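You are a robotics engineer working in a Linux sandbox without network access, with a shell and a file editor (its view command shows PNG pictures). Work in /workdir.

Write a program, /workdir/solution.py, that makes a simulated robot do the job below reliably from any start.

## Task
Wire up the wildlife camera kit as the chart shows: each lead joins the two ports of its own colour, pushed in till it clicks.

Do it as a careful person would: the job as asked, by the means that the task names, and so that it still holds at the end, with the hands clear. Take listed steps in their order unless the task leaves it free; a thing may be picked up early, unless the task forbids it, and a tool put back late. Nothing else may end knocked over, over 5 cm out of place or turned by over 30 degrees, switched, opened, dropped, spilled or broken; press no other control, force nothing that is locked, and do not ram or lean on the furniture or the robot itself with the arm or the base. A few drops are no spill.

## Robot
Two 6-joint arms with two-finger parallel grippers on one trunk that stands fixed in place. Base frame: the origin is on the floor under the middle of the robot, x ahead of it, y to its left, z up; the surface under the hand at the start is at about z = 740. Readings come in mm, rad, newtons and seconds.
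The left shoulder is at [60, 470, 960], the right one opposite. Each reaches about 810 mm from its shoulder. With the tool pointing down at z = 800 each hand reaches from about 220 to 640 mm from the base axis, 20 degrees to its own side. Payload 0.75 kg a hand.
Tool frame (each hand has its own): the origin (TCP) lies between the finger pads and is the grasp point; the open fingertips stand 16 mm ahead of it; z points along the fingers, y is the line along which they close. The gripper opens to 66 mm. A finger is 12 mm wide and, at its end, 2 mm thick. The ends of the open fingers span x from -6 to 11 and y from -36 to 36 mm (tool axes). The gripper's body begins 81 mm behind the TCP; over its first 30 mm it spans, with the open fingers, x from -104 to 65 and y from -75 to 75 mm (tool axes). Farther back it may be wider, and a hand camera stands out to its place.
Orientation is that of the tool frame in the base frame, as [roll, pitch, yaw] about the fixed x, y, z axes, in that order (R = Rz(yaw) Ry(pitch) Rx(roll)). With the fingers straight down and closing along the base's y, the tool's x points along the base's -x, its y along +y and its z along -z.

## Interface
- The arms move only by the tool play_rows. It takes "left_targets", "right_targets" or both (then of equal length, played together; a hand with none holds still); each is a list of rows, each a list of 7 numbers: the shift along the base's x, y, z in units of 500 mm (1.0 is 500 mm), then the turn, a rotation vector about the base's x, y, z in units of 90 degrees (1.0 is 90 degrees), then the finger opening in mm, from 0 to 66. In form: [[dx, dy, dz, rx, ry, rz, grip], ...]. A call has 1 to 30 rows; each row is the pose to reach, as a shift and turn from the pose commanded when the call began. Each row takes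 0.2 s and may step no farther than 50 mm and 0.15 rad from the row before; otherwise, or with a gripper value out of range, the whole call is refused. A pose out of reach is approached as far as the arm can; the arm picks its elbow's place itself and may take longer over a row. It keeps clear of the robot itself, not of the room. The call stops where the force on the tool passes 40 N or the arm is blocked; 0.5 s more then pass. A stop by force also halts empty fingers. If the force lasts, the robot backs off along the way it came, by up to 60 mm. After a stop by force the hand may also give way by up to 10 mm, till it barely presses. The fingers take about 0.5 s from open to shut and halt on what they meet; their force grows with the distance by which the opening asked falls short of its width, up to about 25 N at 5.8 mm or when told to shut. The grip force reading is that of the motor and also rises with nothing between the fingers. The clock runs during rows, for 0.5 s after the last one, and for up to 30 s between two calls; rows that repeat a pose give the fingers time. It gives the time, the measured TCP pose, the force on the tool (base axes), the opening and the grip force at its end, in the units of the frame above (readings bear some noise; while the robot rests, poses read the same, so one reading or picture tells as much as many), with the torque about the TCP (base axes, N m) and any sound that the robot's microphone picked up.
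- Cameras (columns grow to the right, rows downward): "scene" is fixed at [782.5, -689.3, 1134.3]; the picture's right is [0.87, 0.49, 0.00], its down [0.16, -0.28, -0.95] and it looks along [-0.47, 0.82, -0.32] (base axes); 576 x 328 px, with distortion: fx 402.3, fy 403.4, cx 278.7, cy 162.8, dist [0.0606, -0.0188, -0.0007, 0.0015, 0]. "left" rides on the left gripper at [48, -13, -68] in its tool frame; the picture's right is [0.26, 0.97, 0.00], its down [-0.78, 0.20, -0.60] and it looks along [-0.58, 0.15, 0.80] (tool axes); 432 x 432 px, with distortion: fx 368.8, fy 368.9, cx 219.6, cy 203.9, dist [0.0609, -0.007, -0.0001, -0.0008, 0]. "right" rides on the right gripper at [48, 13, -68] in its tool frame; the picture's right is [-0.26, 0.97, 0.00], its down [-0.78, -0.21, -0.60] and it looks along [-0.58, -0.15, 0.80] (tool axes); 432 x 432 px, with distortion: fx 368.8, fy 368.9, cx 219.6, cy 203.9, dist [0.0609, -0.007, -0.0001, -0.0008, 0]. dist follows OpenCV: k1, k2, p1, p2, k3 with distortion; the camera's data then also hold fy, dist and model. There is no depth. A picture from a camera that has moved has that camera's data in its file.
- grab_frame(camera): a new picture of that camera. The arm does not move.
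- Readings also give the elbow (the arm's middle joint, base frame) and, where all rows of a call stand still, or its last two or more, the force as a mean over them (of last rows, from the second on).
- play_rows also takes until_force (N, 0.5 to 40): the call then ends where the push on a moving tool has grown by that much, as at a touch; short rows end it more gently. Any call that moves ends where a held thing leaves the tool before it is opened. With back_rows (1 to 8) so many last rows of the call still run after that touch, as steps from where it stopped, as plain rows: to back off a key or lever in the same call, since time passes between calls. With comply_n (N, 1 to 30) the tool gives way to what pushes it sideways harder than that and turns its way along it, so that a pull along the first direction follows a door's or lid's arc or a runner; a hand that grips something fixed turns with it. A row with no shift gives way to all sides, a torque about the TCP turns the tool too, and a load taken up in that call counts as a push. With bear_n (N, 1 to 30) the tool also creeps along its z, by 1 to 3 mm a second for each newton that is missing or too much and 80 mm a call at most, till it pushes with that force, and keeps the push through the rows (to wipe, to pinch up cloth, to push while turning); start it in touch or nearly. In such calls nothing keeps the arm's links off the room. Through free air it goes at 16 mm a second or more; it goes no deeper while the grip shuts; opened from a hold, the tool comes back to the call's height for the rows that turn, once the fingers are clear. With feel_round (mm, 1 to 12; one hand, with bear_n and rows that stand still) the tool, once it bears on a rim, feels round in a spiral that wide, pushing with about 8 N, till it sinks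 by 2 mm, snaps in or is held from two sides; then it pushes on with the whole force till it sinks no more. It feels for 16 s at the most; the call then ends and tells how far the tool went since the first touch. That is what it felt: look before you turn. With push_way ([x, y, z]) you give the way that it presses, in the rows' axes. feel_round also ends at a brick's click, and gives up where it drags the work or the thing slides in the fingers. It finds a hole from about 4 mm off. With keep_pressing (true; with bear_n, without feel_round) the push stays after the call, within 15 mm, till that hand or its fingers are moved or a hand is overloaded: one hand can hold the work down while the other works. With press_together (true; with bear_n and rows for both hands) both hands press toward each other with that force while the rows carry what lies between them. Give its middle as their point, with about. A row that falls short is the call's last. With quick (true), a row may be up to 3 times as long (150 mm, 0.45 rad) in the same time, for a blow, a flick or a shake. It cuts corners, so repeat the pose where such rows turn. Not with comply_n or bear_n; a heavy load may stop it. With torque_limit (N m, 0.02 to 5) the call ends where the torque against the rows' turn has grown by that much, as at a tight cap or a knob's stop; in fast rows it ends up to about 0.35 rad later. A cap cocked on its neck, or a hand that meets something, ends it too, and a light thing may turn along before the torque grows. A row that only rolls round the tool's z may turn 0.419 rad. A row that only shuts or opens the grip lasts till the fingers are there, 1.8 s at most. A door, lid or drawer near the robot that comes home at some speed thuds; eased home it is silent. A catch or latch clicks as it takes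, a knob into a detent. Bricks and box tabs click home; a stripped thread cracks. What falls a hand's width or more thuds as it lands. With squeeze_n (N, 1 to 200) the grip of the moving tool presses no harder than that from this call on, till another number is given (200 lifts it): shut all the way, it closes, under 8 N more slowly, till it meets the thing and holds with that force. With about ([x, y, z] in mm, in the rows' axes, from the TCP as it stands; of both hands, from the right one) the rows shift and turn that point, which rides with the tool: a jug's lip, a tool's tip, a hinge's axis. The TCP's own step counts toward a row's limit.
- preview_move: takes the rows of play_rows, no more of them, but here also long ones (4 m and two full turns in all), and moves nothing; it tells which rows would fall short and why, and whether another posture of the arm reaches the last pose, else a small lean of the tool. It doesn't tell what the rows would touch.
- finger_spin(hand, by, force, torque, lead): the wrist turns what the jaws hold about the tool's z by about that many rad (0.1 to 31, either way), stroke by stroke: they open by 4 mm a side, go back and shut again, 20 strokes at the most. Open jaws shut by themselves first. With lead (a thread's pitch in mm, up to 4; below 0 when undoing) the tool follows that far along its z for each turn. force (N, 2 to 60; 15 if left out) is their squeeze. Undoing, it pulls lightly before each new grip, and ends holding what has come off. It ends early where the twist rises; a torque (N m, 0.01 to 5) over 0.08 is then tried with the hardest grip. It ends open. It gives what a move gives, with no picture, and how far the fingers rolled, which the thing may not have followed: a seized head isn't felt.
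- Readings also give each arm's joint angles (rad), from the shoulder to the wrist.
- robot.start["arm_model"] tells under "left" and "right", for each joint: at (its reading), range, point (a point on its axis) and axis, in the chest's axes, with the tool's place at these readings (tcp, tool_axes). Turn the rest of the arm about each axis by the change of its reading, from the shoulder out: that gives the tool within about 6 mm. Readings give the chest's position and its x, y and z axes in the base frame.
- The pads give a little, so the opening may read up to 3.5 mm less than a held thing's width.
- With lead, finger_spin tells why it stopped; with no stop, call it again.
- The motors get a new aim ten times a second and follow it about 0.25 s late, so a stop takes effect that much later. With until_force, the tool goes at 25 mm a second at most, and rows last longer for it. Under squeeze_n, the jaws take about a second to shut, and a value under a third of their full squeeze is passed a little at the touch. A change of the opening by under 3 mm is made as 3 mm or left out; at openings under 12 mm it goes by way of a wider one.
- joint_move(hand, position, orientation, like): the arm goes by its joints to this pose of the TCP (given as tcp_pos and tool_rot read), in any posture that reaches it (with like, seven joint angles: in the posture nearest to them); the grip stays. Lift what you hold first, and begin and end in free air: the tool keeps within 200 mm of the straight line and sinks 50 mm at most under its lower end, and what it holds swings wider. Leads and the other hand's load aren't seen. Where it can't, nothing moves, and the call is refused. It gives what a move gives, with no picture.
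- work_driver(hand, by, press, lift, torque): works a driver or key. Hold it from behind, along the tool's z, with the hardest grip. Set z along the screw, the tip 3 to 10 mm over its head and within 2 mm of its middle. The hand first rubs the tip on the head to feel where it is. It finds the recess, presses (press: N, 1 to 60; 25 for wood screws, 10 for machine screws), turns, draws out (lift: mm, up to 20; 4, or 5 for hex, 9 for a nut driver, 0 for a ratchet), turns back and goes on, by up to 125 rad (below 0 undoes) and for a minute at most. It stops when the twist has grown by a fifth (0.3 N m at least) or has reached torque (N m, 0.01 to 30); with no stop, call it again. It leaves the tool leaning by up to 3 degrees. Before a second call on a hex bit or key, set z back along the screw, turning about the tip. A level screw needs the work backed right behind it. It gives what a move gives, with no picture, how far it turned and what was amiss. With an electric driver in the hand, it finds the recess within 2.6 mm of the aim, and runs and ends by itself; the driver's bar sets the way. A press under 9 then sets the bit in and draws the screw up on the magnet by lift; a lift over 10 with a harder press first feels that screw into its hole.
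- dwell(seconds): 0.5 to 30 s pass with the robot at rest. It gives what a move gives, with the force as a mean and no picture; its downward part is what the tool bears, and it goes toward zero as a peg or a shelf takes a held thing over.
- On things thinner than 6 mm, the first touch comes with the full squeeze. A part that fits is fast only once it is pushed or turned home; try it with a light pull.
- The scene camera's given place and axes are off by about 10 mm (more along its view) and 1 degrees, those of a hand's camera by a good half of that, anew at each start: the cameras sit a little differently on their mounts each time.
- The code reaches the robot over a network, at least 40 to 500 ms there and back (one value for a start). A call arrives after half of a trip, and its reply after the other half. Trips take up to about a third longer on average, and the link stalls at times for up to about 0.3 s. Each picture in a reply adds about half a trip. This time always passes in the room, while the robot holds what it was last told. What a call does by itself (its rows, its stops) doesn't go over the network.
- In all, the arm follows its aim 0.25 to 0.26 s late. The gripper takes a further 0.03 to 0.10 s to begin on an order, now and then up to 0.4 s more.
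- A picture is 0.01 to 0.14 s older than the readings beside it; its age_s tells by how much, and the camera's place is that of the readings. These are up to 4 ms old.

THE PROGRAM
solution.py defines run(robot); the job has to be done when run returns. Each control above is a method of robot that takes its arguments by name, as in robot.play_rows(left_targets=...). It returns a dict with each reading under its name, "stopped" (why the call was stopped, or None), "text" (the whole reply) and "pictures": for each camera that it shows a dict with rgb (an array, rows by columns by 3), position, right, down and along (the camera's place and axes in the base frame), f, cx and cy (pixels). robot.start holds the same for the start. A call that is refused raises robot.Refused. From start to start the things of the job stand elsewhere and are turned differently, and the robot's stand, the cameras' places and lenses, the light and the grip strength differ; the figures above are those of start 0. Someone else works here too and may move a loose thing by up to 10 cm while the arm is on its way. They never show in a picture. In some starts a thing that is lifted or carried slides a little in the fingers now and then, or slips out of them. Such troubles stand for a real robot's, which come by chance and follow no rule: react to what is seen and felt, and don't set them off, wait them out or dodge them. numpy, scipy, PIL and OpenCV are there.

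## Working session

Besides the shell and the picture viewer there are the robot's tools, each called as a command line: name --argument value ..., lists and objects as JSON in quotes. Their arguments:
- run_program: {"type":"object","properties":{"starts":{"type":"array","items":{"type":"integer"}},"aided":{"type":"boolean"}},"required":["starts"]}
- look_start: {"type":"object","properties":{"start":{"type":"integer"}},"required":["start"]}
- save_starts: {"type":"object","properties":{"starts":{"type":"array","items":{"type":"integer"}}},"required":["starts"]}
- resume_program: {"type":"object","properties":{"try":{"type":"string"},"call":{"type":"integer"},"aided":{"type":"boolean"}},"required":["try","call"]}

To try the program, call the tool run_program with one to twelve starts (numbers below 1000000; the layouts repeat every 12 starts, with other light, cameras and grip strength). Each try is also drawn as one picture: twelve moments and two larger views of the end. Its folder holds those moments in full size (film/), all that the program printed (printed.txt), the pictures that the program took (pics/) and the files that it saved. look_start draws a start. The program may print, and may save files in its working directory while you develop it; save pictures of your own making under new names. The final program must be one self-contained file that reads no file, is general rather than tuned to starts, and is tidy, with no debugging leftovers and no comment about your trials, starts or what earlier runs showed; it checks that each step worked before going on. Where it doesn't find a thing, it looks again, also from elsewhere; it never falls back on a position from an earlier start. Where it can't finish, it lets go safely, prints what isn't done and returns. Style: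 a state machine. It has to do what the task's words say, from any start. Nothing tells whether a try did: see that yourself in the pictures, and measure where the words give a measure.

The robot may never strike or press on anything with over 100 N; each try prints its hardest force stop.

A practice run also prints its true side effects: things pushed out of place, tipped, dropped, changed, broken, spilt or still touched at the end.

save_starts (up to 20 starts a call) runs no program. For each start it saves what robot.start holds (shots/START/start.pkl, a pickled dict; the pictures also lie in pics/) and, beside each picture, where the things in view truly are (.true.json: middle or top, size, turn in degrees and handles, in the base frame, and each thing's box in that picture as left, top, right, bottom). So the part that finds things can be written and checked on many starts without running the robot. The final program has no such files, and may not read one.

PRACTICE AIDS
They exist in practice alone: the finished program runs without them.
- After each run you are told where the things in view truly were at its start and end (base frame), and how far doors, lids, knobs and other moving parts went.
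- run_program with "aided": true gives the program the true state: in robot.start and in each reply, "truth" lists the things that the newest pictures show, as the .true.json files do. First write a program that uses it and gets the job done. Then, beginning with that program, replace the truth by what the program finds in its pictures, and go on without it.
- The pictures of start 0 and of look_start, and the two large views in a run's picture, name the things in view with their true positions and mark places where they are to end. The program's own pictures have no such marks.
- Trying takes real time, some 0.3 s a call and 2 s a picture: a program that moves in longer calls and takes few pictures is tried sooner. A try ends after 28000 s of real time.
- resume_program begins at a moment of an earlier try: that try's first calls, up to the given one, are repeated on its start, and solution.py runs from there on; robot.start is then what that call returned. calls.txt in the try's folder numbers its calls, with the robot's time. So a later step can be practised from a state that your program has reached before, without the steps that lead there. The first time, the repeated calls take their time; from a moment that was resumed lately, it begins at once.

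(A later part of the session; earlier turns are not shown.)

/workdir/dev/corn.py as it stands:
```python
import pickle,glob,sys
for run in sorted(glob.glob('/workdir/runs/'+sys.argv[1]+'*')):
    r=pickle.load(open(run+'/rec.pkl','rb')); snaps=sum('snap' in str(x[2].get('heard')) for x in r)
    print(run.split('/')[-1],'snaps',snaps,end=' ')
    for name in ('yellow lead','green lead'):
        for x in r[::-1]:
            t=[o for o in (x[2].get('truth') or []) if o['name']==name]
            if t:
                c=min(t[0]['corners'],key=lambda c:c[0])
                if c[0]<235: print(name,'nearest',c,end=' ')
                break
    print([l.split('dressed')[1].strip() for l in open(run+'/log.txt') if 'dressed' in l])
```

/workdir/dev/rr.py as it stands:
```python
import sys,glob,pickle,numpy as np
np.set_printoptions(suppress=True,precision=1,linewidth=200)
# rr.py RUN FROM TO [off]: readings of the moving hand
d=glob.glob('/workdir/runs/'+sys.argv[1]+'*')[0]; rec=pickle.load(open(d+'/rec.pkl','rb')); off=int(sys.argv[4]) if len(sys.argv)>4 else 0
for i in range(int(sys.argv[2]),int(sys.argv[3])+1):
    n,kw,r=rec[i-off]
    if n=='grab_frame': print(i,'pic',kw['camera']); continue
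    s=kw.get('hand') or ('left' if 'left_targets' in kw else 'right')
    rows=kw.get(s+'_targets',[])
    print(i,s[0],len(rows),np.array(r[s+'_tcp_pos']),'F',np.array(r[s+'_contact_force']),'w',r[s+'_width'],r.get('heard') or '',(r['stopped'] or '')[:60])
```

```bash
cd /workdir; python3 dev/corn.py runs/050 2>&1 | tail -30; for s in 60 62; do echo == $s; grep "plan \|>>\|!!" runs/050_start$s/log.txt | cut -c1-220; done
```

```text
== 60
   plan tow green right [593.4 -95.5 742.5]h-41 t42 r0 s45 a-3 -> [ 627.3 -321.9  742.5] h38 cost 4.7 | plugs ['[ 640.4 -143.8  747.5]h-44', '[366.8 163.9 747.5]h129']
   plan take_up green right [498.1 -58.2 746.8]h98 t20 r0 s-0 a-8 -> [497.9  47.1 775.7]  cost 0.2 | plugs ['[ 687.2 -283.   746.4]h38', '[498.1 -58.2 746.8]h98']
  !![114 play_rows] heard: snap
   plan take_up green right [ 633.6 -261.1  747.3]h-13 t30 r0 s-0 a-8 -> [ 664.7 -119.5  776.2]  cost 0.0 | plugs ['[ 633.6 -261.1  747.3]h-13']
  !![150 play_rows] heard: snap
   plan tow red right [413.6  67.9 742.5]h-63 t-15 r0 s-45 a2 -> [329.6 -25.7 742.5] h9 cost 3.9 | plugs ['[460.9  -5.8 748. ]h-57', '[266.5 235.2 747.8]h126']
>> Setback in tow: the fingers did not get the red cable alone
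   plan shift red right [436.5 -20.1 747.8]h-72 t15 r-0 s180 a-8 -> [ 571.9 -228.7  747.5] h-57 cost 3.6 | plugs ['[269.9 232.8 747.8]h146', '[436.5 -20.1 747.8]h-72']
   plan shift red left [402.5  30.8 747.2]h116 t0 r0 s-0 a-2 -> [405.7  50.9 747.5] h61 cost 1.0 | plugs ['[402.5  30.8 747.2]h116', '[ 572.5 -229.1  747.8]h-58']
   plan tow red left [391.   14.  742.5]h79 t0 r0 s-0 a1 -> [243.6 136.  742.5] h32 cost 3.0 | plugs ['[ 533.  -188.4  747.1]h-35', '[403.4  57.9 747.3]h75']
   plan take_up red left [277.3 179.9 748.6]h45 t20 r0 s-0 a-8 -> [324.4 219.3 776.1]  cost 3.9 | plugs ['[277.3 179.9 748.6]h45', '[379.5 -35.4 747.3]h-30']
  !![313 play_rows] heard: snap
   plan take_up red right [379.6 -35.  747.5]h-29 t30 r0 s-0 a-8 -> [432.3 111.8 776. ]  cost 3.5 | plugs ['[379.6 -35.  747.5]h-29']
  !![353 play_rows] heard: snap
   plan shift yellow right [236.2 110.5 747.5]h128 t42 r0 s-0 a-2 -> [274.2  67.5 747.5] h99 cost 4.3 | plugs ['[236.2 110.5 747.5]h128', '[ 511.4 -194.   747.6]h-45']
   plan take_up yellow left [275.7  68.4 748.5]h97 t10 r0 s-0 a-8 -> [235.8 307.4 776. ]  cost 3.0 | plugs ['[ 544.3 -219.9  747.7]h-36', '[275.7  68.4 748.5]h97']
  !![428 play_rows] heard: snap
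   plan take_up yellow right [347.5 -46.9 747.4]h-51 t30 r0 s-0 a-8 -> [399.5 144.5 776.1]  cost 0.0 | plugs ['[347.5 -46.9 747.4]h-51']
  !![477 play_rows] heard: snap
   plan take_up blue right [ 453.7 -192.9  748.4]h-44 t20 r0 s-0 a-8 -> [576.4 -31.5 776. ]  cost 0.0 | plugs ['[ 453.7 -192.9  748.4]h-44', '[229.6  20.9 747.6]h136']
  !![513 play_rows] heard: snap
   plan take_up blue right [286.1 -18.6 748.3]h153 t20 r0 s-0 a-8 -> [464.8  79.5 776. ]  cost 0.0 | plugs ['[286.1 -18.6 748.3]h153']
  !![553 play_rows] heard: snap
>> calls 577 sim 1021 real 1473 s cpu 172
== 62
   plan take_up green right [515.4 -65.5 748.4]h-38 t39 r0 s14 a-8 -> [663.7 -54.9 776.1]  cost 5.5 | plugs ['[515.4 -65.5 748.4]h-38', '[258.8 238.9 747.9]h147']
  !![86 play_rows] stopped in row 2 (right hand): the force on the tool passed its limit at 40 N (the readings are from after the stop); the commanded pose is now the measured one
  !![87 play_rows] stopped in row 2 (right hand): the force on the tool passed its limit at 40 N (the readings are from after the stop); the commanded pose is now the measured one
  !![89 play_rows] heard: snap
   plan take_up green right [326.3 113.  747.6]h134 t39 r-16 s-0 a-8 -> [497.7 112.2 775.9]  cost 5.2 | plugs ['[326.3 113.  747.6]h134']
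  !![127 play_rows] stopped in row 2 (right hand): the force on the tool passed its limit at 40 N (the readings are from after the stop); the commanded pose is now the measured one
  !![130 play_rows] heard: snap
   plan tow red left [275.2 142.4 742.5]h132 t0 r0 s-25 a1 -> [244.  202.5 742.5] h33 cost 5.0 | plugs ['[470.4 -37.3 748. ]h-43', '[244.8 175.1 748. ]h133']
   plan take_up red left [250.2 232.8 748.1]h84 t20 r8 s-0 a-3 -> [325.3 285.3 776. ]  cost 11.5 | plugs ['[445.4  23.1 748.8]h-29', '[250.2 232.8 748.1]h84']
  !![202 play_rows] heard: snap
   plan tow red left [408.3  61.1 742.5]h-49 t0 r0 s-0 a1 -> [361.9 122.3 742.5] h-29 cost 2.0 | plugs ['[438.   29.6 748.2]h-38']
>> Setback in tow: the fingers did not get the red cable alone
   plan take_up red left [411.9  25.8 748.5]h-57 t20 r0 s-0 a-8 -> [432.7 177.3 776. ]  cost 0.1 | plugs ['[411.9  25.8 748.5]h-57']
  !![271 play_rows] heard: snap
   plan tow yellow left [259.5 270.4 742.5]h124 t0 r-0 s-155 a-1 -> [263.2 221.5 742.5] h98 cost 7.5 | plugs ['[220.  326.1 748.4]h125', '[419.4 -30.2 749. ]h-58']
   plan take_up yellow left [255.3 291.9 747.7]h90 t20 r0 s-0 a3 -> [237.4 373.6 776.1]  cost 3.4 | plugs ['[409.3 -36.2 749. ]h-93', '[255.3 291.9 747.7]h90']
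  !![344 play_rows] heard: snap
   plan take_up yellow left [359.5  25.5 748.1]h-54 t20 r0 s-0 a-8 -> [400.2 210.  776. ]  cost 0.0 | plugs ['[359.5  25.5 748.1]h-54']
  !![386 play_rows] heard: snap
   plan take_up blue right [ 474.  -137.9  748.4]h-45 t39 r0 s-0 a-8 -> [575.7  33.8 776. ]  cost 3.0 | plugs ['[ 474.  -137.9  748.4]h-45', '[254.2  81.7 748.3]h134']
  !![425 play_rows] heard: snap
   plan take_up blue right [287.8  56.3 747.9]h150 t39 r-8 s-0 a-8 -> [465.  144.9 776. ]  cost 0.8 | plugs ['[287.8  56.3 747.9]h150']
  !![462 play_rows] stopped in row 2 (right hand): the force on the tool passed its limit at 40 N (the readings are from after the stop); the commanded pose is now the measured one
  !![463 play_rows] stopped in row 2 (right hand): the force on the tool passed its limit at 40 N (the readings are from after the stop); the commanded pose is now the measured one
  !![467 play_rows] stopped in row 3 (right hand): the force on the tool passed its limit at 40 N (the readings are from after the stop); the commanded pose is now the measured one
  !![470 play_rows] heard: snap
>> calls 498 sim 889 real 1375 s cpu 194
```

```bash
cd /workdir && cat src/60_job.py
```

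```text
# ----------------------------------------------------------------------------------- the job

TRIES_PER_LEAD = 16
SURELY_IN = 6.0  # a tip that reads deeper than this is in the hole, not against the face
# Where the tip is aimed, across and up from the middle of the hole, one try after the other.
AIMS = ((0, 0), (0, 0), (0, 1.3), (0, -1.3), (1.2, 0), (-1.2, 0), (0, 2.5), (0, -2.5))
# How the plug is rocked, in pitch and yaw, while its pin is stuck.
ROCKS = np.radians(((2, 0), (-2, 0), (0, 1.5), (0, -1.5), (4, 0), (-4, 0), (2, 1.5), (-2, -1.5),
                    (-2, 1.5), (2, -1.5), (6.5, 0), (-6.5, 0)))
DRESS_SLACK = 8.0  # what is left of a lead's length when it is drawn out
WRIGGLE = 0.09  # how far a tight plug is turned to and fro about its pin


class Job:
    """The state machine. Each state is a method that returns the next one."""

    def __init__(self, robot):
        self.robot = robot
        self.hands = [Hand(robot, side) for side in SIDES]
        self.site = self.room = self.planner = self.lead = None
        self.hand = None  # the hand at work; the other one rests
        self.colour = self.port = None  # the lead and the port at work
        self.held = None  # the pose of the plug in that hand, in the tool frame
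        self.mouth = None  # the pose of that port as that hand sees it
        self.plan = self.entry = None  # how the lead is taken, and how the port is entered
        self.order = COLOURS
        self.views = {hand: [] for hand in self.hands}
        self.plugs = {colour: [] for colour in COLOURS}  # loose plugs as last seen
        self.cables = dict.fromkeys(COLOURS, NO_POINTS)  # points of the cables as last seen
        self.hints = {colour: [] for colour in COLOURS}  # where lost plugs are likely to be
        self.tries = Counter()  # steps begun, by lead
        self.used = Counter()  # steps begun since a plug last went in, by lead and kind
        self.failures = []  # plans that did not work out
        self.doubted = []  # ports that have to be looked at
        self.inspections = 0

    def work(self):
        state = self.find_row
        after_trouble = {self.find_row: self.report, self.calibrate: self.park, self.overview: self.choose,
                         self.recover: self.free_hand, self.free_hand: self.park, self.park: self.report}
        while state:
            try:
                state = state()
            except (Setback, self.robot.Refused) as trouble:
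                print(f"Setback in {state.__name__}: {trouble}")
                state = after_trouble.get(state, self.recover)

    # ---- moving and looking

    def rest_pose(self, hand):
        return Pose([260, math.copysign(450, hand.chain.shoulder[1]), 1050], tool_axes(0, 0))

    def use(self, hand):
        """Takes the other hand to its rest, and this one too if a stop has put it out of step."""
        if self.hand and not (self.hand is hand and hand.in_step):
            self.hand.follow(self.room.route(self.hand, self.rest_pose(self.hand)))
            self.hand.swing_to(self.rest_pose(self.hand))
        self.hand = hand

    def travel(self, hand, goal, opening):
        self.use(hand)
        if abs(opening - hand.opening) > 1:
            # The fingers open only where there is room for it.
            if self.room.margin(hand, hand.q, opening) < 10:
                hand.follow(self.room.route(hand, hand.chain.within_reach(
                    self.room.clearing(hand.pose.at_height(max(hand.pose.p[2], CARRY_Z + 45))))))
            hand.opening = opening
        hand.follow(self.room.route(hand, goal))

    def carry_to(self, goal):
        points = np.concatenate([plug_points(self.colour), TAIL])
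        self.hand.follow(self.room.route(self.hand, goal, self.held(points)))

    def look_with(self, hand, aim, length, postures):
        """A view of a point, or None if the hand cannot get one."""
        tool = self.room.viewpoint(hand, aim, length, postures)
        if tool is None:
            return None
        try:
            self.travel(hand, tool, 66)
        except NoWay:
            return None
        return hand.look()

    def look_at(self, aim, length, postures):
        """The same with the nearer hand, or with the one at work if that is not much farther."""
        hands = sorted(self.hands, key=lambda h: distance(h.chain.shoulder, aim) - 150 * (h is self.hand))
        return next(filter(None, (self.look_with(hand, aim, length, postures) for hand in hands)), None)

    def scan(self, aim):
        """Looks down at a place on the table and notes its loose plugs and cables; gives the view."""
        aim = np.array([max(aim[0], PLATE_X + 70), aim[1], TABLE_Z])
        view = self.look_at(aim, 320, [(self.site.yaw + swing, tilt) for tilt in (-0.35, -0.15, 0.05, 0.3)
                                       for swing in (0, 0.6, -0.6, 1.2, -1.2)])
        if view is None:
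            return None
        hidden = cv2.dilate(sum(finger_shadows(view, view.hand.width)), np.ones((31, 31)))

        def in_sight(points, margin):
            return view.shows(view.project(points), margin) & (sample(hidden, view.project(points)) == 0)

        for colour in COLOURS:
            found = [fit.pose for fit in find_plugs(view, colour, lambda spot: self.is_loose(view, spot))]
            kept = [plug for plug in self.plugs[colour] if not in_sight(plug(plug_points(colour)), 20).all()
                    and all(distance(plug.p, new.p) > 25 for new in found)]
            self.plugs[colour] = (found + kept)[:len(self.open_ports(colour))]
            old, new = self.cables[colour], find_cable(view, colour, self.plugs[colour])
            new = new[self.site.frame.local(new)[:, 0] < -3]
            self.cables[colour] = np.concatenate([old[~in_sight(old, 8)], new[in_sight(new, 8)]])
        return view

    def is_loose(self, view, spot):
        """Whether something seen at this spot lies on the table, rather than being in a port."""
        raised = view.at_height(view.project(spot), PORT_Z - 5)
        stubs = [self.site.pose_of(port)(port.plug([-20, 0, 0])) for port in self.site.row if port.plug]
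        return (-260 < self.site.frame.local(spot)[0] < -6 and spot[0] > PLATE_X
                and all(distance(raised, stub) > 30 for stub in stubs))

    def table_spots(self, near):
        """Places from which to search the table, the nearest to a point first."""
        middle = self.site.frame.local(np.mean([port.p for port in self.site.row], 0))[1]
        spots = self.site.frame(grid([-125], middle + np.arange(-320, 321, 160), [0]))
        return sorted(spots, key=lambda spot: distance(spot, near))

    def open_ports(self, colour):
        return [port for port in self.site.ports_of(colour) if not port.plug]

    def lose_track(self, hints=()):
        """The lead at work may have moved, so its loose plugs have to be found anew."""
        colour, fresh = self.colour, [*hints, *(plug.p for plug in self.plugs[self.colour])]
        stale = [hint for hint in self.hints[colour] if all(distance(hint, spot) > 80 for spot in fresh)]
        self.hints[colour], self.plugs[colour], self.cables[colour] = (fresh + stale)[:3], [], NO_POINTS

    def grasp(self, sight, approaches):
        """Closes a hand on a plug as planned, sighting it on the way down; tells whether it is snagged."""
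        hand, plug, grip = self.plan[:3]
        opening = opening_for(grip, BODY_GAP)
        tool = plug @ grip
        self.travel(hand, hover_pose(tool), opening + 5)
        for height in (HOVER, 16, 0, 0, 0):
            if height == 16:
                hand.settle(hover_pose(tool, height), 1.5)
            elif height == 0:
                if hand.pose.local(tool.p)[2] > 9:
                    hand.go(hover_pose(tool, 6))
                hand.go(tool, free=False)
            view = hand.look()
            plug = sight(view, plug, 21 if height == HOVER else 5)
            if plug is None:
                raise Setback(f"the {self.colour} plug is not where it was seen")
            hand.opening = opening
            tool = max(approaches(plug, grip, tool),
                       key=lambda near: min(LEAST_MARGIN + 1, self.room.margin_at(hand, near, opening)))
            if self.room.margin_at(hand, tool, opening) < 0:
                raise Setback(f"there is no room to grasp the {self.colour} plug")
            error = np.abs(plug.R.T @ (tool.p - hand.pose.p))
            if (error < (3.5, 2.5, 2)).all():
                break
        if error[1:].max() > 4.5 or abs(plug.local(hand.pose(PAD))[0]) > BODY[0] - 2:
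            raise Setback(f"the fingers did not get round the {self.colour} plug")
        self.held = squared(plug.inverse() @ hand.pose).inverse()
        hand.grip(0)
        self.check_width()
        return is_snagged(view, self.colour, plug)

    def lift(self):
        """Grasps a lying plug and lifts it off the table."""
        snagged = self.grasp(self.sight_lying, approaches_to_lying)
        self.plugs[self.colour].remove(self.plan.handle)
        self.lose_track()
        self.room = Room(self.site, tether=self.lead.tether())
        if snagged:
            self.slip_out()
        self.hand.go(self.hand.chain.within_reach(hover_pose(self.hand.pose, 30)))
        self.check_width()

    def slip_out(self):
        """Draws the held plug backward with its pin down, so that a cable across it slides off."""
        hand, plug = self.hand, righted(self.hand.pose @ self.held, 0).at_height(LYING_Z)
        for length, pitch, swing in grid((60, 45, 30), (0.3, 0), (0, 0.5, -0.5)):
            back = -length * direction(swing)
            tools = [plug.stepped(share * back + (4 + 36 * pitch) * UP, [0, pitch, 0]) @ self.held.inverse()
                     for share in (0.15, 1)]
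            if all(self.room.margin_at(hand, tool, 0, self.held(TAIL)) > LEAST_MARGIN for tool in tools):
                for tool in tools:
                    hand.go(tool, free=False)
                return

    def set_down(self, place):
        tool = place.moved(2 * UP) @ self.held.inverse()
        self.carry_to(tool.moved(30 * UP))
        self.hand.go(tool.moved(8 * UP))
        self.hand.go(tool, free=False)

    def sight_lying(self, view, plug, reach):
        """The pose of a plug that lies flat on the table, or else on something, near a guess."""
        steps, hidden = np.linspace(-reach, reach, 15), sum(finger_shadows(view, view.hand.width))
        search = grid(steps, steps, [0]), grid([0], [0], steps[::2] / 50)
        fit = track_plug(view, self.colour, righted(plug, 0), hidden, (8, 8, 2, 0.01, 0.01, 0.2), *search)
        if not fit or fit.share < 0.9:
            tipped = track_plug(view, self.colour, plug, hidden, (8, 8, 4, 0.2, 0.2, 0.2), *search)
            fit = better(fit, tipped, 0.05)
        # From close by, a poor fit shows that the plug is still there but does not place it better.
        return fit and (plug if fit.share < 0.85 and reach < 10 else fit.pose)

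    def sight_plugged(self, view, plug, reach):
        """The pose of a plug that is in the port at work, near a guess."""
        mouth, sideways = self.site.pose_of(self.port), (-2, 0, 2)
        plug = mouth.stepped([mouth.local(plug.p)[0], 0, 0], [roll_of(mouth.inverse() @ plug), 0, 0])
        hidden = sum(finger_shadows(view, view.hand.width), ring_shadow(view, mouth))
        fit = track_plug(view, self.colour, plug, hidden, (8, 1.5, 1.5, 0.3, 0.003, 0.003),
                         grid(np.linspace(-reach, reach, 21), sideways, sideways),
                         grid(np.arange(-3, 4) * reach / 80, [0], [0]))
        return fit and fit.pose

    def check_width(self):
        if not 11 < self.hand.width < 16.2:
            raise Setback(f"the {self.colour} plug is not squarely in the fingers")

    def check_hold(self):
        """Looks at the plug in the hand, which may have slid; gives the view."""
        self.check_width()
        view, steps = self.hand.look(), np.linspace(-12, 12, 13)
        hidden = finger_shadows(view, 2 * BODY[1])[0] + ring_shadow(view, self.site.pose_of(self.port))
        plug = view.tool @ self.held
        fit = track_plug(view, self.colour, plug, hidden, (0.7, 0.3, 0.7, 0.01, 0.008, 0.008))
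        if not fit or fit.share < 0.85:
            fit = better(fit, track_plug(view, self.colour, plug, hidden, (6, 0.3, 4, 0.01, 0.2, 0.008),
                                         grid(steps, [0], steps), grid([0], steps / 24, [0])), 0.12)
        held = fit and view.tool.inverse() @ fit.pose
        if held and held.R[:, 0] @ self.held.R[:, 0] > 0.8 and (np.abs(held.local(PAD)) < BODY + 5).all():
            self.held = held
        return view

    def hand_shadow(self, view):
        """What the fingers and the plug between them hide."""
        plug = view.shadow((view.tool @ self.held)(plug_points(self.colour)))
        return cv2.dilate(sum(finger_shadows(view, 2 * BODY[1]), plug), np.ones((7, 7)))

    def sight_port(self, view, sigma):
        """Measures the hole in a view of the hand that holds the plug."""
        mouth = track_ring(view, self.colour, self.mouth, sigma, self.hand_shadow(view))
        self.mouth = mouth or self.mouth
        return mouth is not None

    def tool_at(self, depth, across=0.0, up=0.0, rock=(0, 0), roll=0.0):
        plug = entering(self.colour, depth, self.entry.roll + roll, self.entry.slant)
        pivot = max(0, depth - 4)
        mouth = self.mouth.stepped([pivot, across, up], [0, *rock]).stepped([-pivot, 0, 0])
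        return mouth @ plug @ self.held.inverse()

    @property
    def tip(self):
        """The tip of the held plug in the frame of the port."""
        return self.mouth.local((self.hand.pose @ self.held)([BODY[0] + PIN[self.colour], 0, 0]))

    def stands(self, view):
        """A few poses before the port in which there is room and the ring shows past the hand."""
        hidden, rim = self.hand_shadow(view), self.mouth(RING_RADIUS * CIRCLE)
        load, rated = self.held(np.concatenate([plug_points(self.colour), TAIL])), []
        for spot in grid((-24, -16, -10, -6), range(-18, 19, 6), (-12, -6, 0, 8)):
            tool = self.tool_at(*spot)
            pixels = view.project(view.tool(tool.local(rim)))
            seen = np.mean(view.shows(pixels) & (sample(hidden, pixels) < 0.5))
            rated.append((np.linalg.norm(spot[1:]) / 80 - spot[0] / 400 - min(seen, 0.7)
                          + tightness(self.room.leeway(self.hand, tool, 0, load)) / 10, tool))
        return [tool for cost, tool in sorted(rated, key=lambda pair: pair[0])[:4] if cost < math.inf]

    def let_go(self):
        """Opens the fingers and draws them back."""
        hand = self.hand
        hand.relax()
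        hand.grip(BODY_GAP)
        self.held = None
        ways_out = [hover_pose(hand.pose, 30).moved(shift)
                    for shift in (np.zeros(3), -12 * self.site.frame.R[:, 0], 12 * UP, [12, 0, 0])]
        hand.go(max(map(hand.chain.within_reach, ways_out),
< truncated lines 278-378 >
...port in zip(plugs, ports)))
        else:
            pairs = [(End(plug, ports), None) for plug in plugs]
        least, chosen = math.inf, None
        for state, cost, make_plan in ((self.take_up, 0.0, self.lead.take_up),
                                       (self.shift, 2.5, self.lead.shift),
                                       (self.tow, 3.5, self.lead.tow)):
            cost += 2.5 * self.used[self.colour, state.__name__]
            for pair in pairs:
                plan = cost < least and make_plan(*pair, least - cost)
                if plan:
                    least, chosen, self.plan = cost + plan.cost, state, plan
        if not chosen:
            chosen, self.plan = self.tow, self.tow_blindly(ports)
        self.used[self.colour, chosen.__name__] += 1
        return chosen

    def lead_planner(self):
        others = [colour for colour in COLOURS if colour != self.colour]
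        body = grid(range(-14, 15, 2), (-5, 0, 5), [0])
        clutter = np.concatenate([self.cables[colour] for colour in others]
                                 + [plug(body) for colour in others for plug in self.plugs[colour]])
        return LeadPlanner(self.planner, self.colour, self.cables[self.colour], clutter, self.failures)

    def tow_blindly(self, ports):
        """A plan to tow the far stretch of a cable whose plug is out of sight or out of reach."""
        for spot in self.table_spots(ports[0].p):
            self.scan(spot)
        self.lead, cable = self.lead_planner(), self.cables[self.colour]
        for end in cable[np.argsort(-distance(cable, ports[0].p))][:600:100]:
            plug = pointing(end, 2 * end - cable[distance(cable, end) < 25].mean(0))
            plan = self.lead.tow(End(plug, ports), None, math.inf, sure=False)
            if plan:
                return plan
        raise Setback(f"no hand can get at the {self.colour} lead")

    def search(self):
        """Looks for the loose plugs of the lead at work, first where they are likely to be."""
        self.lose_track()
        ports, hints = self.site.ports_of(self.colour), list(self.hints[self.colour])
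        for port in ports:
            if port.plug:
                reach = SPAN[self.colour] - 60
                hints = [port.p + (hint - port.p) * min(1, reach / distance(hint, port.p)) for hint in hints]
        for spot in hints + self.table_spots((hints + [ports[0].p])[0]):
            self.scan(spot)
            if len(self.plugs[self.colour]) == len(self.open_ports(self.colour)):
                break

    def take_up(self):
        self.port = self.plan.goal
        self.lift()
        return self.dress if self.lead.anchor and self.room.near_plate(self.lead.anchor) else self.carry

    def dress(self):
        """Draws the lead out along the row, so that it stays bent away from the plate at its other end."""
        self.check_hold()
        tether, inward = self.lead.tether(), self.site.frame.R[:, 0]
        way = unit(unit(self.port.p - self.lead.anchor.p) - 0.15 * inward + 0.08 * UP)
        tail = tether.anchor + (tether.length - 25 - DRESS_SLACK) * way
        for swing in (0.0, 0.5, 1.5):
            with contextlib.suppress(NoWay):
                plug = pointing(tail, tail + way + swing * inward).stepped([25, 0, 0])
                self.carry_to(plug @ self.held.inverse())
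                self.hand.settle(plug @ self.held.inverse(), 2.5)
                break
        return self.carry

    def carry(self):
        """Brings the plug before its port and measures both."""
        view = self.check_hold()
        self.entry = self.planner.entry(self.hand, self.port, self.held)
        if not self.entry:
            raise Setback(f"held like this, the {self.colour} plug cannot reach its port")
        self.mouth, before = self.site.pose_of(self.port), self.held
        for stand in self.stands(view):
            self.carry_to(stand)
            self.hand.settle(stand, 2.5)
            seen = self.sight_port(self.check_hold(), 2.0)
            if np.linalg.norm(before.way_to(self.held) * [1, 1, 1, 50, 50, 50]) > 5:
                return self.carry
            if seen:
                return self.enter
        raise Setback(f"the {self.colour} port is not in sight")

    def enter(self):
        """Creeps up to the hole and tries till the pin is in it."""
        hand, axis = self.hand, self.mouth.R[:, 0]
        for aim in AIMS:
            hand.go(self.tool_at(-7, *aim))
            hand.settle(self.tool_at(-4.5, *aim), 1.2)
            view = hand.look()
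            self.sight_port(view, 0.8)
            if self.used[self.colour, "snag"] < 3 and is_snagged(view, self.colour, view.tool @ self.held):
                self.used[self.colour, "snag"] += 1
                raise Setback(f"another cable would be caught behind the {self.colour} plug")
            for depth in (-3, -1.5):
                hand.go(self.tool_at(depth, *aim))
            for depth in (1, 3.5):
                hand.go(self.tool_at(depth, *aim), free=False)
            force = 1.0
            while force < 9 and self.tip[0] < SURELY_IN and distance(self.tip[1:], aim) < 3.5:
                depth = self.tip[0]
                hand.press(self.tool_at(depth + 2, *aim), self.mouth.p, force * axis)
                force += 1.75 * (self.tip[0] < depth + 1.5)
            self.check_width()
            depth, across, up = self.tip
            if depth < SURELY_IN:
                hand.go(self.tool_at(-6, across, up), free=False)
            # A pin that does not come back is in the hole as well.
            if self.tip[0] > 0:
                self.mouth = self.mouth.stepped([0, across, up])
                return self.push
            if aim in AIMS[1::3]:
                for stand in self.stands(self.check_hold())[:1]:
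                    hand.settle(stand, 2.5)
                    self.sight_port(self.check_hold(), 1.5)
        raise Setback(f"the {self.colour} pin does not find its hole")

    def push(self):
        """Pushes along the pin till it clicks: rocking where it jams, wriggling where it is tight."""
        hand, pin, force, stalls = self.hand, PIN[self.colour], 2.0, 0
        rock, rocks, roll = np.zeros(2), list(ROCKS), WRIGGLE
        self.room, hand.clicked = Room(self.site, self.port), False
        while not hand.clicked and stalls < 7 and self.tip[0] < pin + 4:
            depth, across, up = self.tip
            holds, roll = depth > holding_depth(self.colour), -roll
            self.port.plug = entering(self.colour, min(depth, pin), self.entry.roll)
            # The harder the push, the less of it comes from aiming ahead, which also bears sideways.
            spot = depth + np.interp(force, (4.5, 7, 15), (4, 2, 1)), across / 2, up / 2
            goal, turned = self.tool_at(*spot, rock), self.tool_at(*spot, rock, roll)
            if holds and depth < pin - 3 and self.room.margin_at(hand, goal, 0) < LEAST_MARGIN:
                break
            if holds and force > 9 and self.room.margin_at(hand, turned, 0) > LEAST_MARGIN:
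                goal = turned
            if self.port.bottomed and depth > pin - 4 and force > 25:
                hand.clicked = True  # it has stayed home, so it cannot click again
                break
            stopped = hand.press(goal, self.mouth.p, force * self.mouth.R[:, 0])
            self.check_width()
            if self.tip[0] - depth > 1.0:
                continue
            if force > 6 and rocks and not holds:
                rock, force = rocks.pop(0), force + 0.5
                continue
            if stopped or force >= MOST_PUSH:
                rock, stalls = ROCKS[stalls] / 2, stalls + 1
            force = min(force + 2.5, MOST_PUSH)
        return self.release

    def release(self):
        port, hand = self.port, self.hand
        hand.relax()
        depth = self.tip[0]
        port.clicked = hand.clicked and depth > PIN[self.colour] - 6
        port.bottomed |= port.clicked or depth > PIN[self.colour] - 1.5
        port.plug = entering(self.colour, PIN[self.colour] if port.clicked else depth, self.entry.roll)
        self.planner = PortPlanner(self.site, self.hands)
        if port.clicked:
            self.used.clear()
        self.let_go()
        return self.choose

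    def regrip(self):
        """Takes a new hold of a plug that is part way in."""
        self.port = port = self.plan.goal
        self.room = Room(self.site, port)
        try:
            self.grasp(self.sight_plugged, approaches_to_plugged)
        except Setback:
            self.doubted = [port]
            raise
        # The plug is in line with its port, so the port's axis is where the hand has the plug.
        mouth = self.site.pose_of(port)
        plug = mouth.inverse() @ self.hand.pose @ self.held
        self.mouth, self.entry = mouth.stepped([0, *plug.p[1:]]), Entry(roll_of(plug), 0.0, 0.0)
        return self.push

    def shift(self):
        """Puts a plug down in a place from which it can be taken to its port."""
        self.lift()
        self.set_down(self.plan.goal)
        return self.leave

    def tow(self):
        """Pinches the cable behind a plug that cannot be grasped, and draws it to a better place."""
        hand, piece, grip, goal = self.plan[:4]
        self.travel(hand, hover_pose(piece @ grip), opening_for(grip, CABLE_GAP))
        for height in (HOVER, 20):
            hand.settle(hover_pose(piece @ grip, height), 2)
            piece = track_cable(hand.look(), self.colour, piece)
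            if piece is None:
                raise Setback(f"the {self.colour} cable is not where it was seen")
            if self.room.margin_at(hand, piece @ grip, hand.opening) < 0:
                raise Setback(f"there is no room to pinch the {self.colour} cable")
        self.touch_down(piece @ grip)
        hand.grip(0)
        hand.go(hand.chain.within_reach(hover_pose(hand.pose, 20)))
        if not 1.2 < hand.width < opening_for(grip, 5):
            raise Setback(f"the fingers did not get the {self.colour} cable alone")
        self.room = Room(self.site, tether=self.plan.tether)
        tool = goal @ squared(grip)
        hand.follow(self.room.route(hand, hand.chain.within_reach(tool.moved(25 * UP + 15 * goal.R[:, 0]))))
        hand.go(tool.moved(5 * UP), free=False)
        return self.leave

    def leave(self):
        """Lets go of a lead that has been moved."""
        self.lose_track([self.plan.goal.p])
        self.used[self.colour, "take_up"] = 0
        self.let_go()
        return self.choose

    def touch_down(self, tool):
        """Lowers the open fingers in small steps till their tips rest on the table."""
        hand = self.hand
        hand.go(tool.moved(12 * UP))
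        for height in range(5, -10, -2):
            hand.go(tool.moved(height * UP), free=height > 3)
            if hand.pose.p[2] - tool.p[2] - height > 2:
                break
        hand.press(hand.pose.moved(-1.2 * UP), hand.pose.p, np.zeros(3))

    # ---- states: troubles and the end

    def recover(self):
        """Lets go of whatever the hand has, in its port or on the table."""
        hand = self.hand
        self.failures += [self.plan] if self.plan else []
        if self.held is not None and 11 < hand.width < 19:
            if self.mouth and self.tip[0] > SURELY_IN and np.linalg.norm(self.tip[1:]) < 5:
                return self.release
            if self.mouth and np.linalg.norm(self.tip) < 12:
                hand.go(self.tool_at(-8, *self.tip[1:]), free=False)
            self.lay_down()
        return self.free_hand

    def lay_down(self):
        """Puts the plug in the hand down where it can be taken anew."""
        plug = self.hand.pose @ self.held
        if plug.p[2] > LYING_Z + 12:
            end = End(righted(plug, 0), [self.port] if self.port else self.open_ports(self.colour))
            lead = self.lead_planner()
            _, place = lead.best_drop(self.hand, self.hand.q, self.held.inverse(), lead.drops(end, None),
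                                      lead.tether(), math.inf)
            self.set_down(place or self.room.clearing(end.plug.at_height(LYING_Z)))

    def free_hand(self):
        """Opens the fingers, gets clear, and notes what has to be looked at again."""
        hand = self.hand
        self.lose_track([hand.pose.p] if hand.opening == 0 else [])
        if self.port and (self.port.plug or self.mouth) and self.port not in self.doubted:
            self.doubted.append(self.port)
        if hand.opening == 0 or hand.pose.p[2] < CARRY_Z - 15:
            self.let_go()
        return self.choose

    def inspect(self):
        """Looks whether the plugs are in their ports, and how deep."""
        self.room, sound = Room(self.site), True
        while self.doubted:
            self.port = port = self.doubted.pop()
            self.colour, was_home = port.colour, port.clicked
            self.inspect_port(port)
            sound &= port.clicked or not (was_home or port.plug)
        if sound and self.inspections:
            self.inspections = math.inf
        self.planner = PortPlanner(self.site, self.hands)
        return self.choose

    def inspect_port(self, port):
        """A plug counts as drawn out only if none of several views shows it home."""
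        mouth, pin, depths = self.site.pose_of(port), PIN[port.colour], []
        aim, guess = mouth([-15, 0, 0]), mouth @ (port.plug or entering(port.colour, pin / 2, 0.0))
        for swing in (0.5, -0.5, 0.0):
            postures = [(self.site.yaw + s, tilt) for tilt in (-0.1, 0.15, 0.4) for s in (swing, 0, -swing)]
            view = self.look_at(aim, 190, postures) or self.look_at(aim, 260, postures)
            if view and any(distance(middle, port.p) < 12 for middle in find_rings(view, port.colour)):
                if port.plug:
                    self.lose_track([port.p])
                port.plug, port.clicked, port.bottomed = None, False, False
                return
            seen = view and self.sight_plugged(view, guess, max(pin, 21))
            if seen:
                plug = mouth.inverse() @ seen
                depths.append((plug([BODY[0] + pin, 0, 0])[0], roll_of(plug)))
                if max(depths)[0] > pin - 3:
                    break
        if depths:
            depth, roll = max(depths)
            port.clicked &= depth > pin - 4.5
            port.plug = entering(port.colour, pin if port.clicked else depth, roll)

    def park(self):
        """Opens the hand at work if it is still shut, and takes it to its rest."""
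        if self.hand and self.hand.opening == 0:
            self.hand.grip(BODY_GAP)
        self.use(None)
        return self.report

    def report(self):
        for colour in COLOURS:
            if not (self.site and self.site.complete and all(p.clicked for p in self.site.ports_of(colour))):
                print(f"Not done: the {colour} lead is not plugged in at both ends.")
        return None


def run(robot):
    Job(robot).work()
```

```bash
cd /workdir && grep -n -B14 "Setback in tow" runs/050_start60/log.txt | cut -c1-200; echo; grep -n -B14 "Setback in tow" runs/050_start62/log.txt | cut -c1-200; cat dev/corn.py | head -30
```

```text
99-     150 tip [17.1 -0.2 -0.9] F [-31.3   7.9   7.1] w 13.8 ff 4
100-[150 263s] release green right
101-     151 tip [16.7  0.  -0.9] F [-3.3  0.6 -0.1] w 13.8 ff 0
102-     152 tip [16.7  0.1 -0.8] F [-3.   0.4 -1.5] w 13.8 ff 0
103-   154 released [-15.   0.   0.]r[0. 0. 0.] True
104-[154 268s] choose green right
105-[154 268s] examine red right
106-   158 scan [266.6 235.1 748.3] left {'y': 2, 'r': 1, 'b': 2, 'g': 0}
107-   160 scan [471.5   2.2 748.5] left {'y': 2, 'r': 2, 'b': 2, 'g': 0}
108-   plan tow red right [413.6  67.9 742.5]h-63 t-15 r0 s-45 a2 -> [329.6 -25.7 742.5] h9 cost 3.9 | plugs ['[460.9  -5.8 748. ]h-57', '[266.5 235.2 747.8]h126']
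109-[160 280s] tow red left
110-     168 cable [-0. -1.  0.]r[ 0.   0.  -1.1]
111-     171 cable [0. 0. 0.]r[0.  0.  0.5]
112-   174 touched [ 1.   0.6 -3.9] F [-5.  -7.8  1.8]
113:>> Setback in tow: the fingers did not get the red cable alone

155-  !![202 play_rows] heard: snap
156-     202 tip [28.5  0.6 -0.2] F [-11.6  -7.7  -7.2] w 13.9 ff 12
157-[202 387s] release red left
158-     203 tip [28.5  0.6  0. ] F [ 2.8  2.3 -5.2] w 13.9 ff 0
159-     204 tip [28.5  0.6  0. ] F [ 1.5  2.3 -4.9] w 13.9 ff 0
160-   206 released [-15.   0.   0.]r[0. 0. 0.] True
161-[206 393s] choose red left
162-[206 393s] examine red left
163-   208 scan [429.   59.  752.5] left {'y': 2, 'r': 1, 'b': 2, 'g': 0}
164-   plan tow red left [408.3  61.1 742.5]h-49 t0 r0 s-0 a1 -> [361.9 122.3 742.5] h-29 cost 2.0 | plugs ['[438.   29.6 748.2]h-38']
165-[208 396s] tow red left
166-     211 cable [ 0.  -6.6  0. ]r[0.  0.  1.6]
167-     213 cable [-0.   1.2  0. ]r[0. 0. 0.]
168-   221 touched [-1.4 -1.3  1.5] F [-7.8  8.3  6.3]
169:>> Setback in tow: the fingers did not get the red cable alone
import pickle,glob,sys
for run in sorted(glob.glob('/workdir/runs/'+sys.argv[1]+'*')):
    r=pickle.load(open(run+'/rec.pkl','rb')); snaps=sum('snap' in str(x[2].get('heard')) for x in r)
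    print(run.split('/')[-1],'snaps',snaps,end=' ')
    for name in ('yellow lead','green lead'):
        for x in r[::-1]:
            t=[o for o in (x[2].get('truth') or []) if o['name']==name]
            if t:
                c=min(t[0]['corners'],key=lambda c:c[0])
                if c[0]<235: print(name,'nearest',c,end=' ')
                break
    print([l.split('dressed')[1].strip() for l in open(run+'/log.txt') if 'dressed' in l])
```

View /workdir/runs/050_start60/film.png

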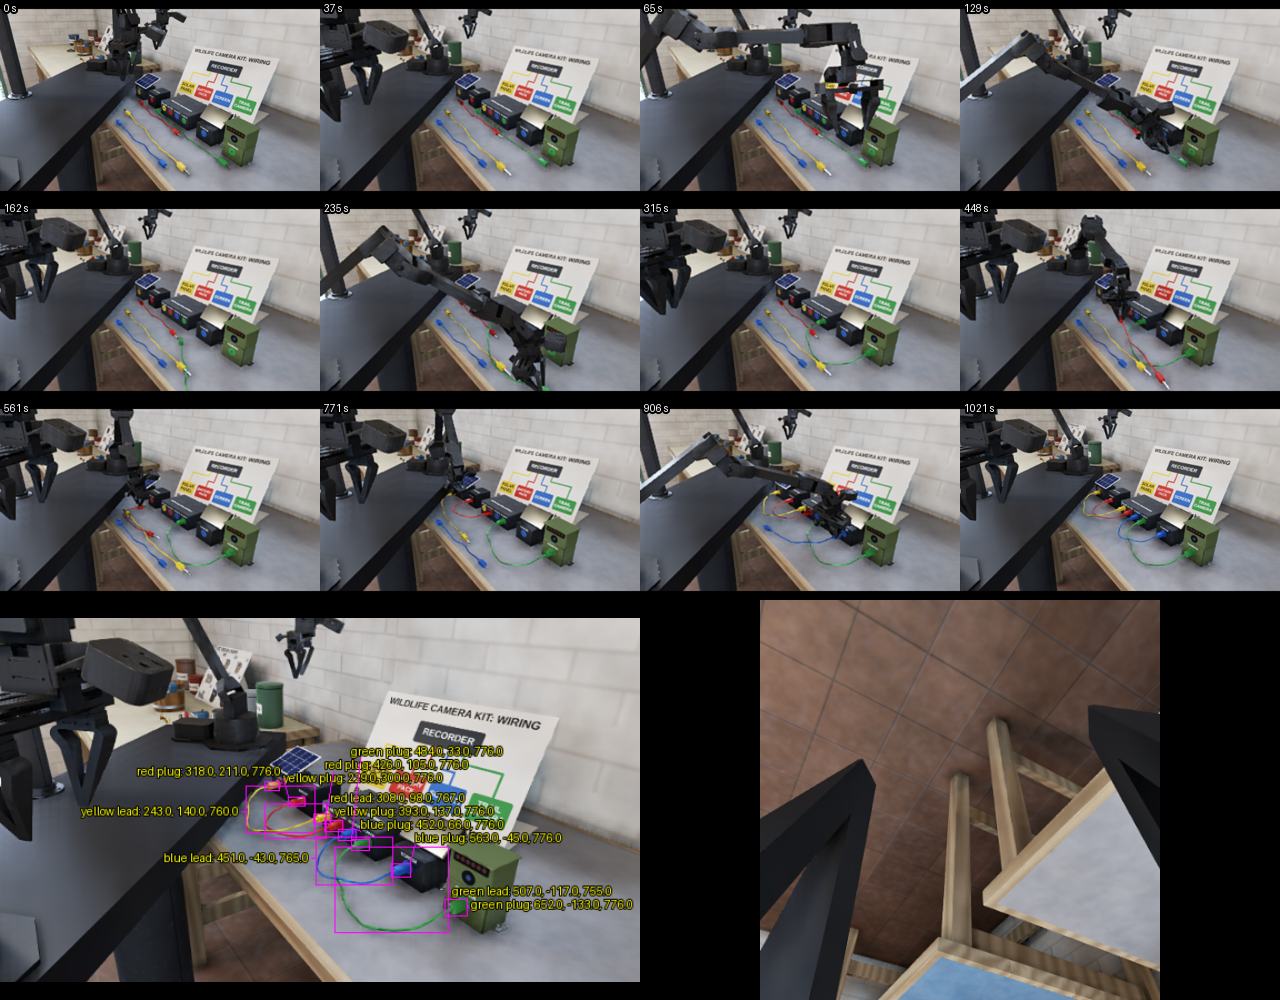

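```bash
cd /workdir && python3 dev/rr.py runs/050_start60 171 180 | cut -c1-200; echo; python3 dev/rr.py runs/050_start62 213 226 | cut -c1-200; python3 dev/corn.py 050; grep -n "touched" runs/04[5-6]*/log.txt runs/050*/log.txt | cut -c1-120
```

```text
050_start60 snaps 8 yellow lead nearest [183.0, 216.0, 763.0] ['[438.9 -13.5 803. ]h-25 len 351.7 F [ 7.6 15.7 -3.7]']
050_start61 snaps 8 yellow lead nearest [188.0, 216.0, 762.0] ['[442.3 -14.9 802.7]h-25 len 351.5 F [0.8 0.4 2. ]']
050_start62 snaps 8 yellow lead nearest [182.0, 303.0, 767.0] ['[430.3  42.5 802.1]h-54 len 351.0 F [-5.6  7.8  0.7]']
050_start63 snaps 8 green lead nearest [180.0, -188.0, 753.0] ['[437.   14.7 803.7]h26 len 350.4 F [-4.2  4.2  1.1]']
050_start67 snaps 8 yellow lead nearest [188.0, 215.0, 761.0] ['[440.2 -21.6 801.5]h-26 len 351.6 F [ 2.5  5.7 -3.7]']
050_start70 snaps 8 yellow lead nearest [183.0, 218.0, 760.0] ['[431.2 -19.6 804.2]h-26 len 349.7 F [ 6.5 15.1 -3.9]']
runs/045_start55/log.txt:115:   174 touched [-0.1  0.3 -0.2] F [-3.7 -3.6  2.5]
runs/045_start56/log.txt:21:   66 touched [-0.3  0.5  0.4] F [-5.4 -8.7  6.3]
runs/045_start58/log.txt:123:   181 touched [-0.8  0.8  1. ] F [ -9.  -13.3   3.2]
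runs/045_start58/log.txt:236:   322 touched [-0.7  0.7  0. ] F [-1.8  1.8 10.3]
runs/045_start59/log.txt:21:   71 touched [-0.4  1.5 -0.3] F [-7.5 -2.8 11.6]
runs/046_start48/log.txt:21:   64 touched [-0.8  1.7  1. ] F [-9.  -7.9  5.8]
runs/046_start48/log.txt:109:   168 touched [-0.2  1.8 -1.1] F [ -5.9 -11.3   6. ]
runs/046_start49/log.txt:21:   64 touched [-1.2  2.3  0.1] F [-6.8 -7.4  5.2]
runs/046_start49/log.txt:228:   299 touched [ 0.  -1.5  0.9] F [-3.3 -6.1  6.7]
runs/046_start51/log.txt:192:   273 touched [-0.2  1.8 -1.1] F [-4.3 -9.5  7.6]
runs/046_start51/log.txt:331:   496 touched [ 1.4 -3.  -7.4] F [ 0.4 -1.6  0.7]
runs/046_start51/log.txt:419:   638 touched [-0.6  0.3  0.8] F [-5.5  7.6  3.3]
runs/046_start51/log.txt:537:   796 touched [ 0.2 -1.8 -0.6] F [-0.4 -3.1  6.7]
runs/046_start51/log.txt:612:   900 touched [-0.4 -0.4  0.5] F [-0.8  0.8  7.8]
runs/046_start58/log.txt:243:   327 touched [-0.3  0.3  0.5] F [-4.3 -8.4  5.8]
runs/050_start60/log.txt:21:   68 touched [-0.6  1.6  0.7] F [-10.3  -7.1   6.2]
runs/050_start60/log.txt:112:   174 touched [ 1.   0.6 -3.9] F [-5.  -7.8  1.8]
runs/050_start60/log.txt:154:   258 touched [0.9 0.4 0.3] F [-6.8 11.2  4.9]
runs/050_start61/log.txt:223:   287 touched [ 1.2 -1.8  0.7] F [ 0.1  2.9 10.5]
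runs/050_start62/log.txt:110:   153 touched [ 0.9 -0.6  1. ] F [-2.1  4.4 11.8]
runs/050_start62/log.txt:168:   221 touched [-1.4 -1.3  1.5] F [-7.8  8.3  6.3]
runs/050_start62/log.txt:233:   291 touched [-1.  -0.7  0.3] F [-5.1  3.8  9.8]
runs/050_start63/log.txt:235:   294 touched [ 0.6 -2.3  0.5] F [-5.2  7.7  4.8]
runs/050_start67/log.txt:111:   155 touched [-0.8  0.8  0.8] F [-2.8 -2.4  3.9]
runs/050_start70/log.txt:241:   339 touched [-1.1  1.   0.6] F [ -9.4 -11.1   6.2]Traceback (most recent call last):
  File "/workdir/dev/rr.py", line 4, in <module>
    d=glob.glob('/workdir/runs/'+sys.argv[1]+'*')[0]; rec=pickle.load(open(d+'/rec.pkl','rb')); off=int(sys.argv[4]) if len(sys.argv)>4 else 0
      ~~~~~~~~~~~~~~~~~~~~~~~~~~~~~~~~~~~~~~~~~~~^^^
IndexError: list index out of range
Traceback (most recent call last):
  File "/workdir/dev/rr.py", line 4, in <module>
    d=glob.glob('/workdir/runs/'+sys.argv[1]+'*')[0]; rec=pickle.load(open(d+'/rec.pkl','rb')); off=int(sys.argv[4]) if len(sys.argv)>4 else 0
      ~~~~~~~~~~~~~~~~~~~~~~~~~~~~~~~~~~~~~~~~~~~^^^
IndexError: list index out of range
```

```bash
cd /workdir && sed -n 272,382p src/60_job.py; cat dev/pics.py
```

```text
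        hand.relax()
        hand.grip(BODY_GAP)
        self.held = None
        ways_out = [hover_pose(hand.pose, 30).moved(shift)
                    for shift in (np.zeros(3), -12 * self.site.frame.R[:, 0], 12 * UP, [12, 0, 0])]
        hand.go(max(map(hand.chain.within_reach, ways_out),
                    key=lambda tool: min(12, self.room.margin_at(hand, tool, hand.opening))))

    # ---- states: getting to know the table

    def find_row(self):
        """Looks round from high up till the row of ports is in sight."""
        rings = []
        for k, (x, y, heading, tilt) in enumerate((
                (300, 190, -0.6, 0.1), (290, 190, 0.1, 0.0), (260, 250, 0.7, -0.1), (330, 300, -0.9, 0.3),
                (240, 150, 0.0, 0.3), (400, 250, 0.0, 0.3), (380, 380, 0.6, 0.2))):
            for hand, sign in zip(self.hands, (1, -1)):
                with contextlib.suppress(self.robot.Refused):
                    hand.swing_to(Pose([x, sign * y, 1000], tool_axes(sign * heading, tilt)))
                self.views[hand].append(hand.look())
                rings += [ring for colour in COLOURS for ring in find_rings(self.views[hand][-1], colour)]
            self.site = Site.from_rings(self.hands, rings)
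            if self.site and k > 0:
                break
        for hand in self.hands:
            hand.swing_to(self.rest_pose(hand))
        if not self.site:
            raise Setback("the ports are not in sight")
        for view in itertools.chain(*self.views.values()):
            self.site.add_view(view)
        self.site.adjust()
        return self.calibrate

    def calibrate(self):
        """Takes both hands along the row, to find every port and the errors of arms and cameras."""
        postures = itertools.cycle(((0.5, 0.45, 210), (-0.5, 0.05, 240), (0.0, 0.3, 170),
                                    (0.6, 0.0, 230), (-0.55, 0.45, 200)))
        for sweep in range(3):
            for hand, sign in zip(self.hands, (1, -1)):
                for side in sign * (np.arange(-540, 541, 90) + 30 * sweep):
                    self.view_row(hand, self.site.frame([0, side, PORT_Z - TABLE_Z]), postures)
                if all(view.hand is not hand for view, _ in self.site.fingers):
                    self.site.add_fingers(self.views[hand])
                self.site.adjust()
            if self.site.complete and len(self.site.fingers) == 2:
                break
        if not self.site.complete:
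            raise Setback("not all eight ports are in sight")
        return self.overview

    def view_row(self, hand, aim, postures):
        site = self.site
        if min(distance(port.p, aim) for port in site.row) > (70 if site.complete else 170):
            return
        swing, tilt, length = next(postures)
        self.room = Room(site)
        view = self.look_with(hand, aim, length, [(site.yaw + s, t) for t in (tilt, 0.25, 0.0, 0.5, -0.25)
                                                  for s in (swing, 0, -swing)])
        if view:
            self.views[hand].append(view)
            site.add_view(view)
            site.adjust(3)

    def overview(self):
        self.room, self.planner = Room(self.site), PortPlanner(self.site, self.hands)
        spots = self.table_spots(self.site.frame([0, math.copysign(900, self.hand.pose.p[1]), 0]))
        across = sum(map(crossings, filter(None, map(self.scan, spots))), Counter())
        depth = {colour: max((self.site.frame.local(plug.p)[0] for plug in plugs), default=-300)
                 for colour, plugs in self.plugs.items()}
        # A lead comes before those that it lies across; plugs that lie near the devices are taken
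        # before other cables hang over them.
        self.order = min(itertools.permutations(COLOURS), key=lambda order: sum(
            1000 * (across[late, early] > across[early, late] + 12) + max(0, depth[late] - depth[early])
            for early, late in itertools.combinations(order, 2)))
        return self.choose

    # ---- states: plugging in

    def choose(self):
        """Decides on the next step for the first lead that is not done."""
        todo = [colour for colour in self.order if self.tries[colour] < TRIES_PER_LEAD
                and not all(port.clicked for port in self.site.ports_of(colour))]
        if not todo and self.inspections < 3:
            self.doubted, self.inspections = self.site.row, self.inspections + 1
        if self.doubted:
            return self.inspect
        if not todo:
            return self.park
        self.colour = colour = min(todo, key=lambda colour: self.tries[colour] // 8)
        self.tries[colour] += 1
        self.port = self.mouth = self.plan = None
        self.room = Room(self.site)
        for port in self.site.ports_of(colour):
            if port.plug and not port.clicked:
                self.plan = self.planner.regrip(port, self.failures)
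                if not self.plan:
                    raise Setback(f"no hand can get at the {colour} plug in its port")
                return self.regrip
        return self.examine

    def examine(self):
        """Finds the loose ends of the lead at work and decides what to do with which."""
        self.search()
        self.lead, ports = self.lead_planner(), self.open_ports(self.colour)
        plugs = sorted(self.plugs[self.colour], key=lambda plug: -self.site.frame.local(plug.p)[1])
        if len(plugs) == 2:
            pairs = list(itertools.permutations(End(plug, [port]) for plug, port in zip(plugs, ports)))
        else:
            pairs = [(End(plug, ports), None) for plug in plugs]
        least, chosen = math.inf, None
        for state, cost, make_plan in ((self.take_up, 0.0, self.lead.take_up),
import sys,glob,pickle
from PIL import Image,ImageDraw
# pics.py RUN COLS SIZE calls... [crop=x0,y0,x1,y1]
d=glob.glob('/workdir/runs/'+sys.argv[1]+'*')[0]; cols,size=int(sys.argv[2]),int(sys.argv[3])
rec=pickle.load(open(d+'/rec.pkl','rb')); crop=None; calls=[]; off=0
for a in sys.argv[4:]:
    if a.startswith('crop='): crop=tuple(map(int,a[5:].split(',')))
    elif a.startswith('off='): off=int(a[4:])
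    else: calls.append(int(a))
W=Image.new('RGB',(size*cols,size*((len(calls)+cols-1)//cols)))
for i,c in enumerate(calls):
    n,kw,r=rec[c-off]; im=Image.fromarray(r['pictures'][kw['camera']]['rgb'][...,:3]).rotate(180)
    if crop: im=im.crop(crop)
    im=im.resize((size,size),Image.LANCZOS); ImageDraw.Draw(im).text((3,3),f"{c} {kw['camera']}",fill=(255,0,255)); W.paste(im,((i%cols)*size,(i//cols)*size))
W.save('/tmp/a.png')
```

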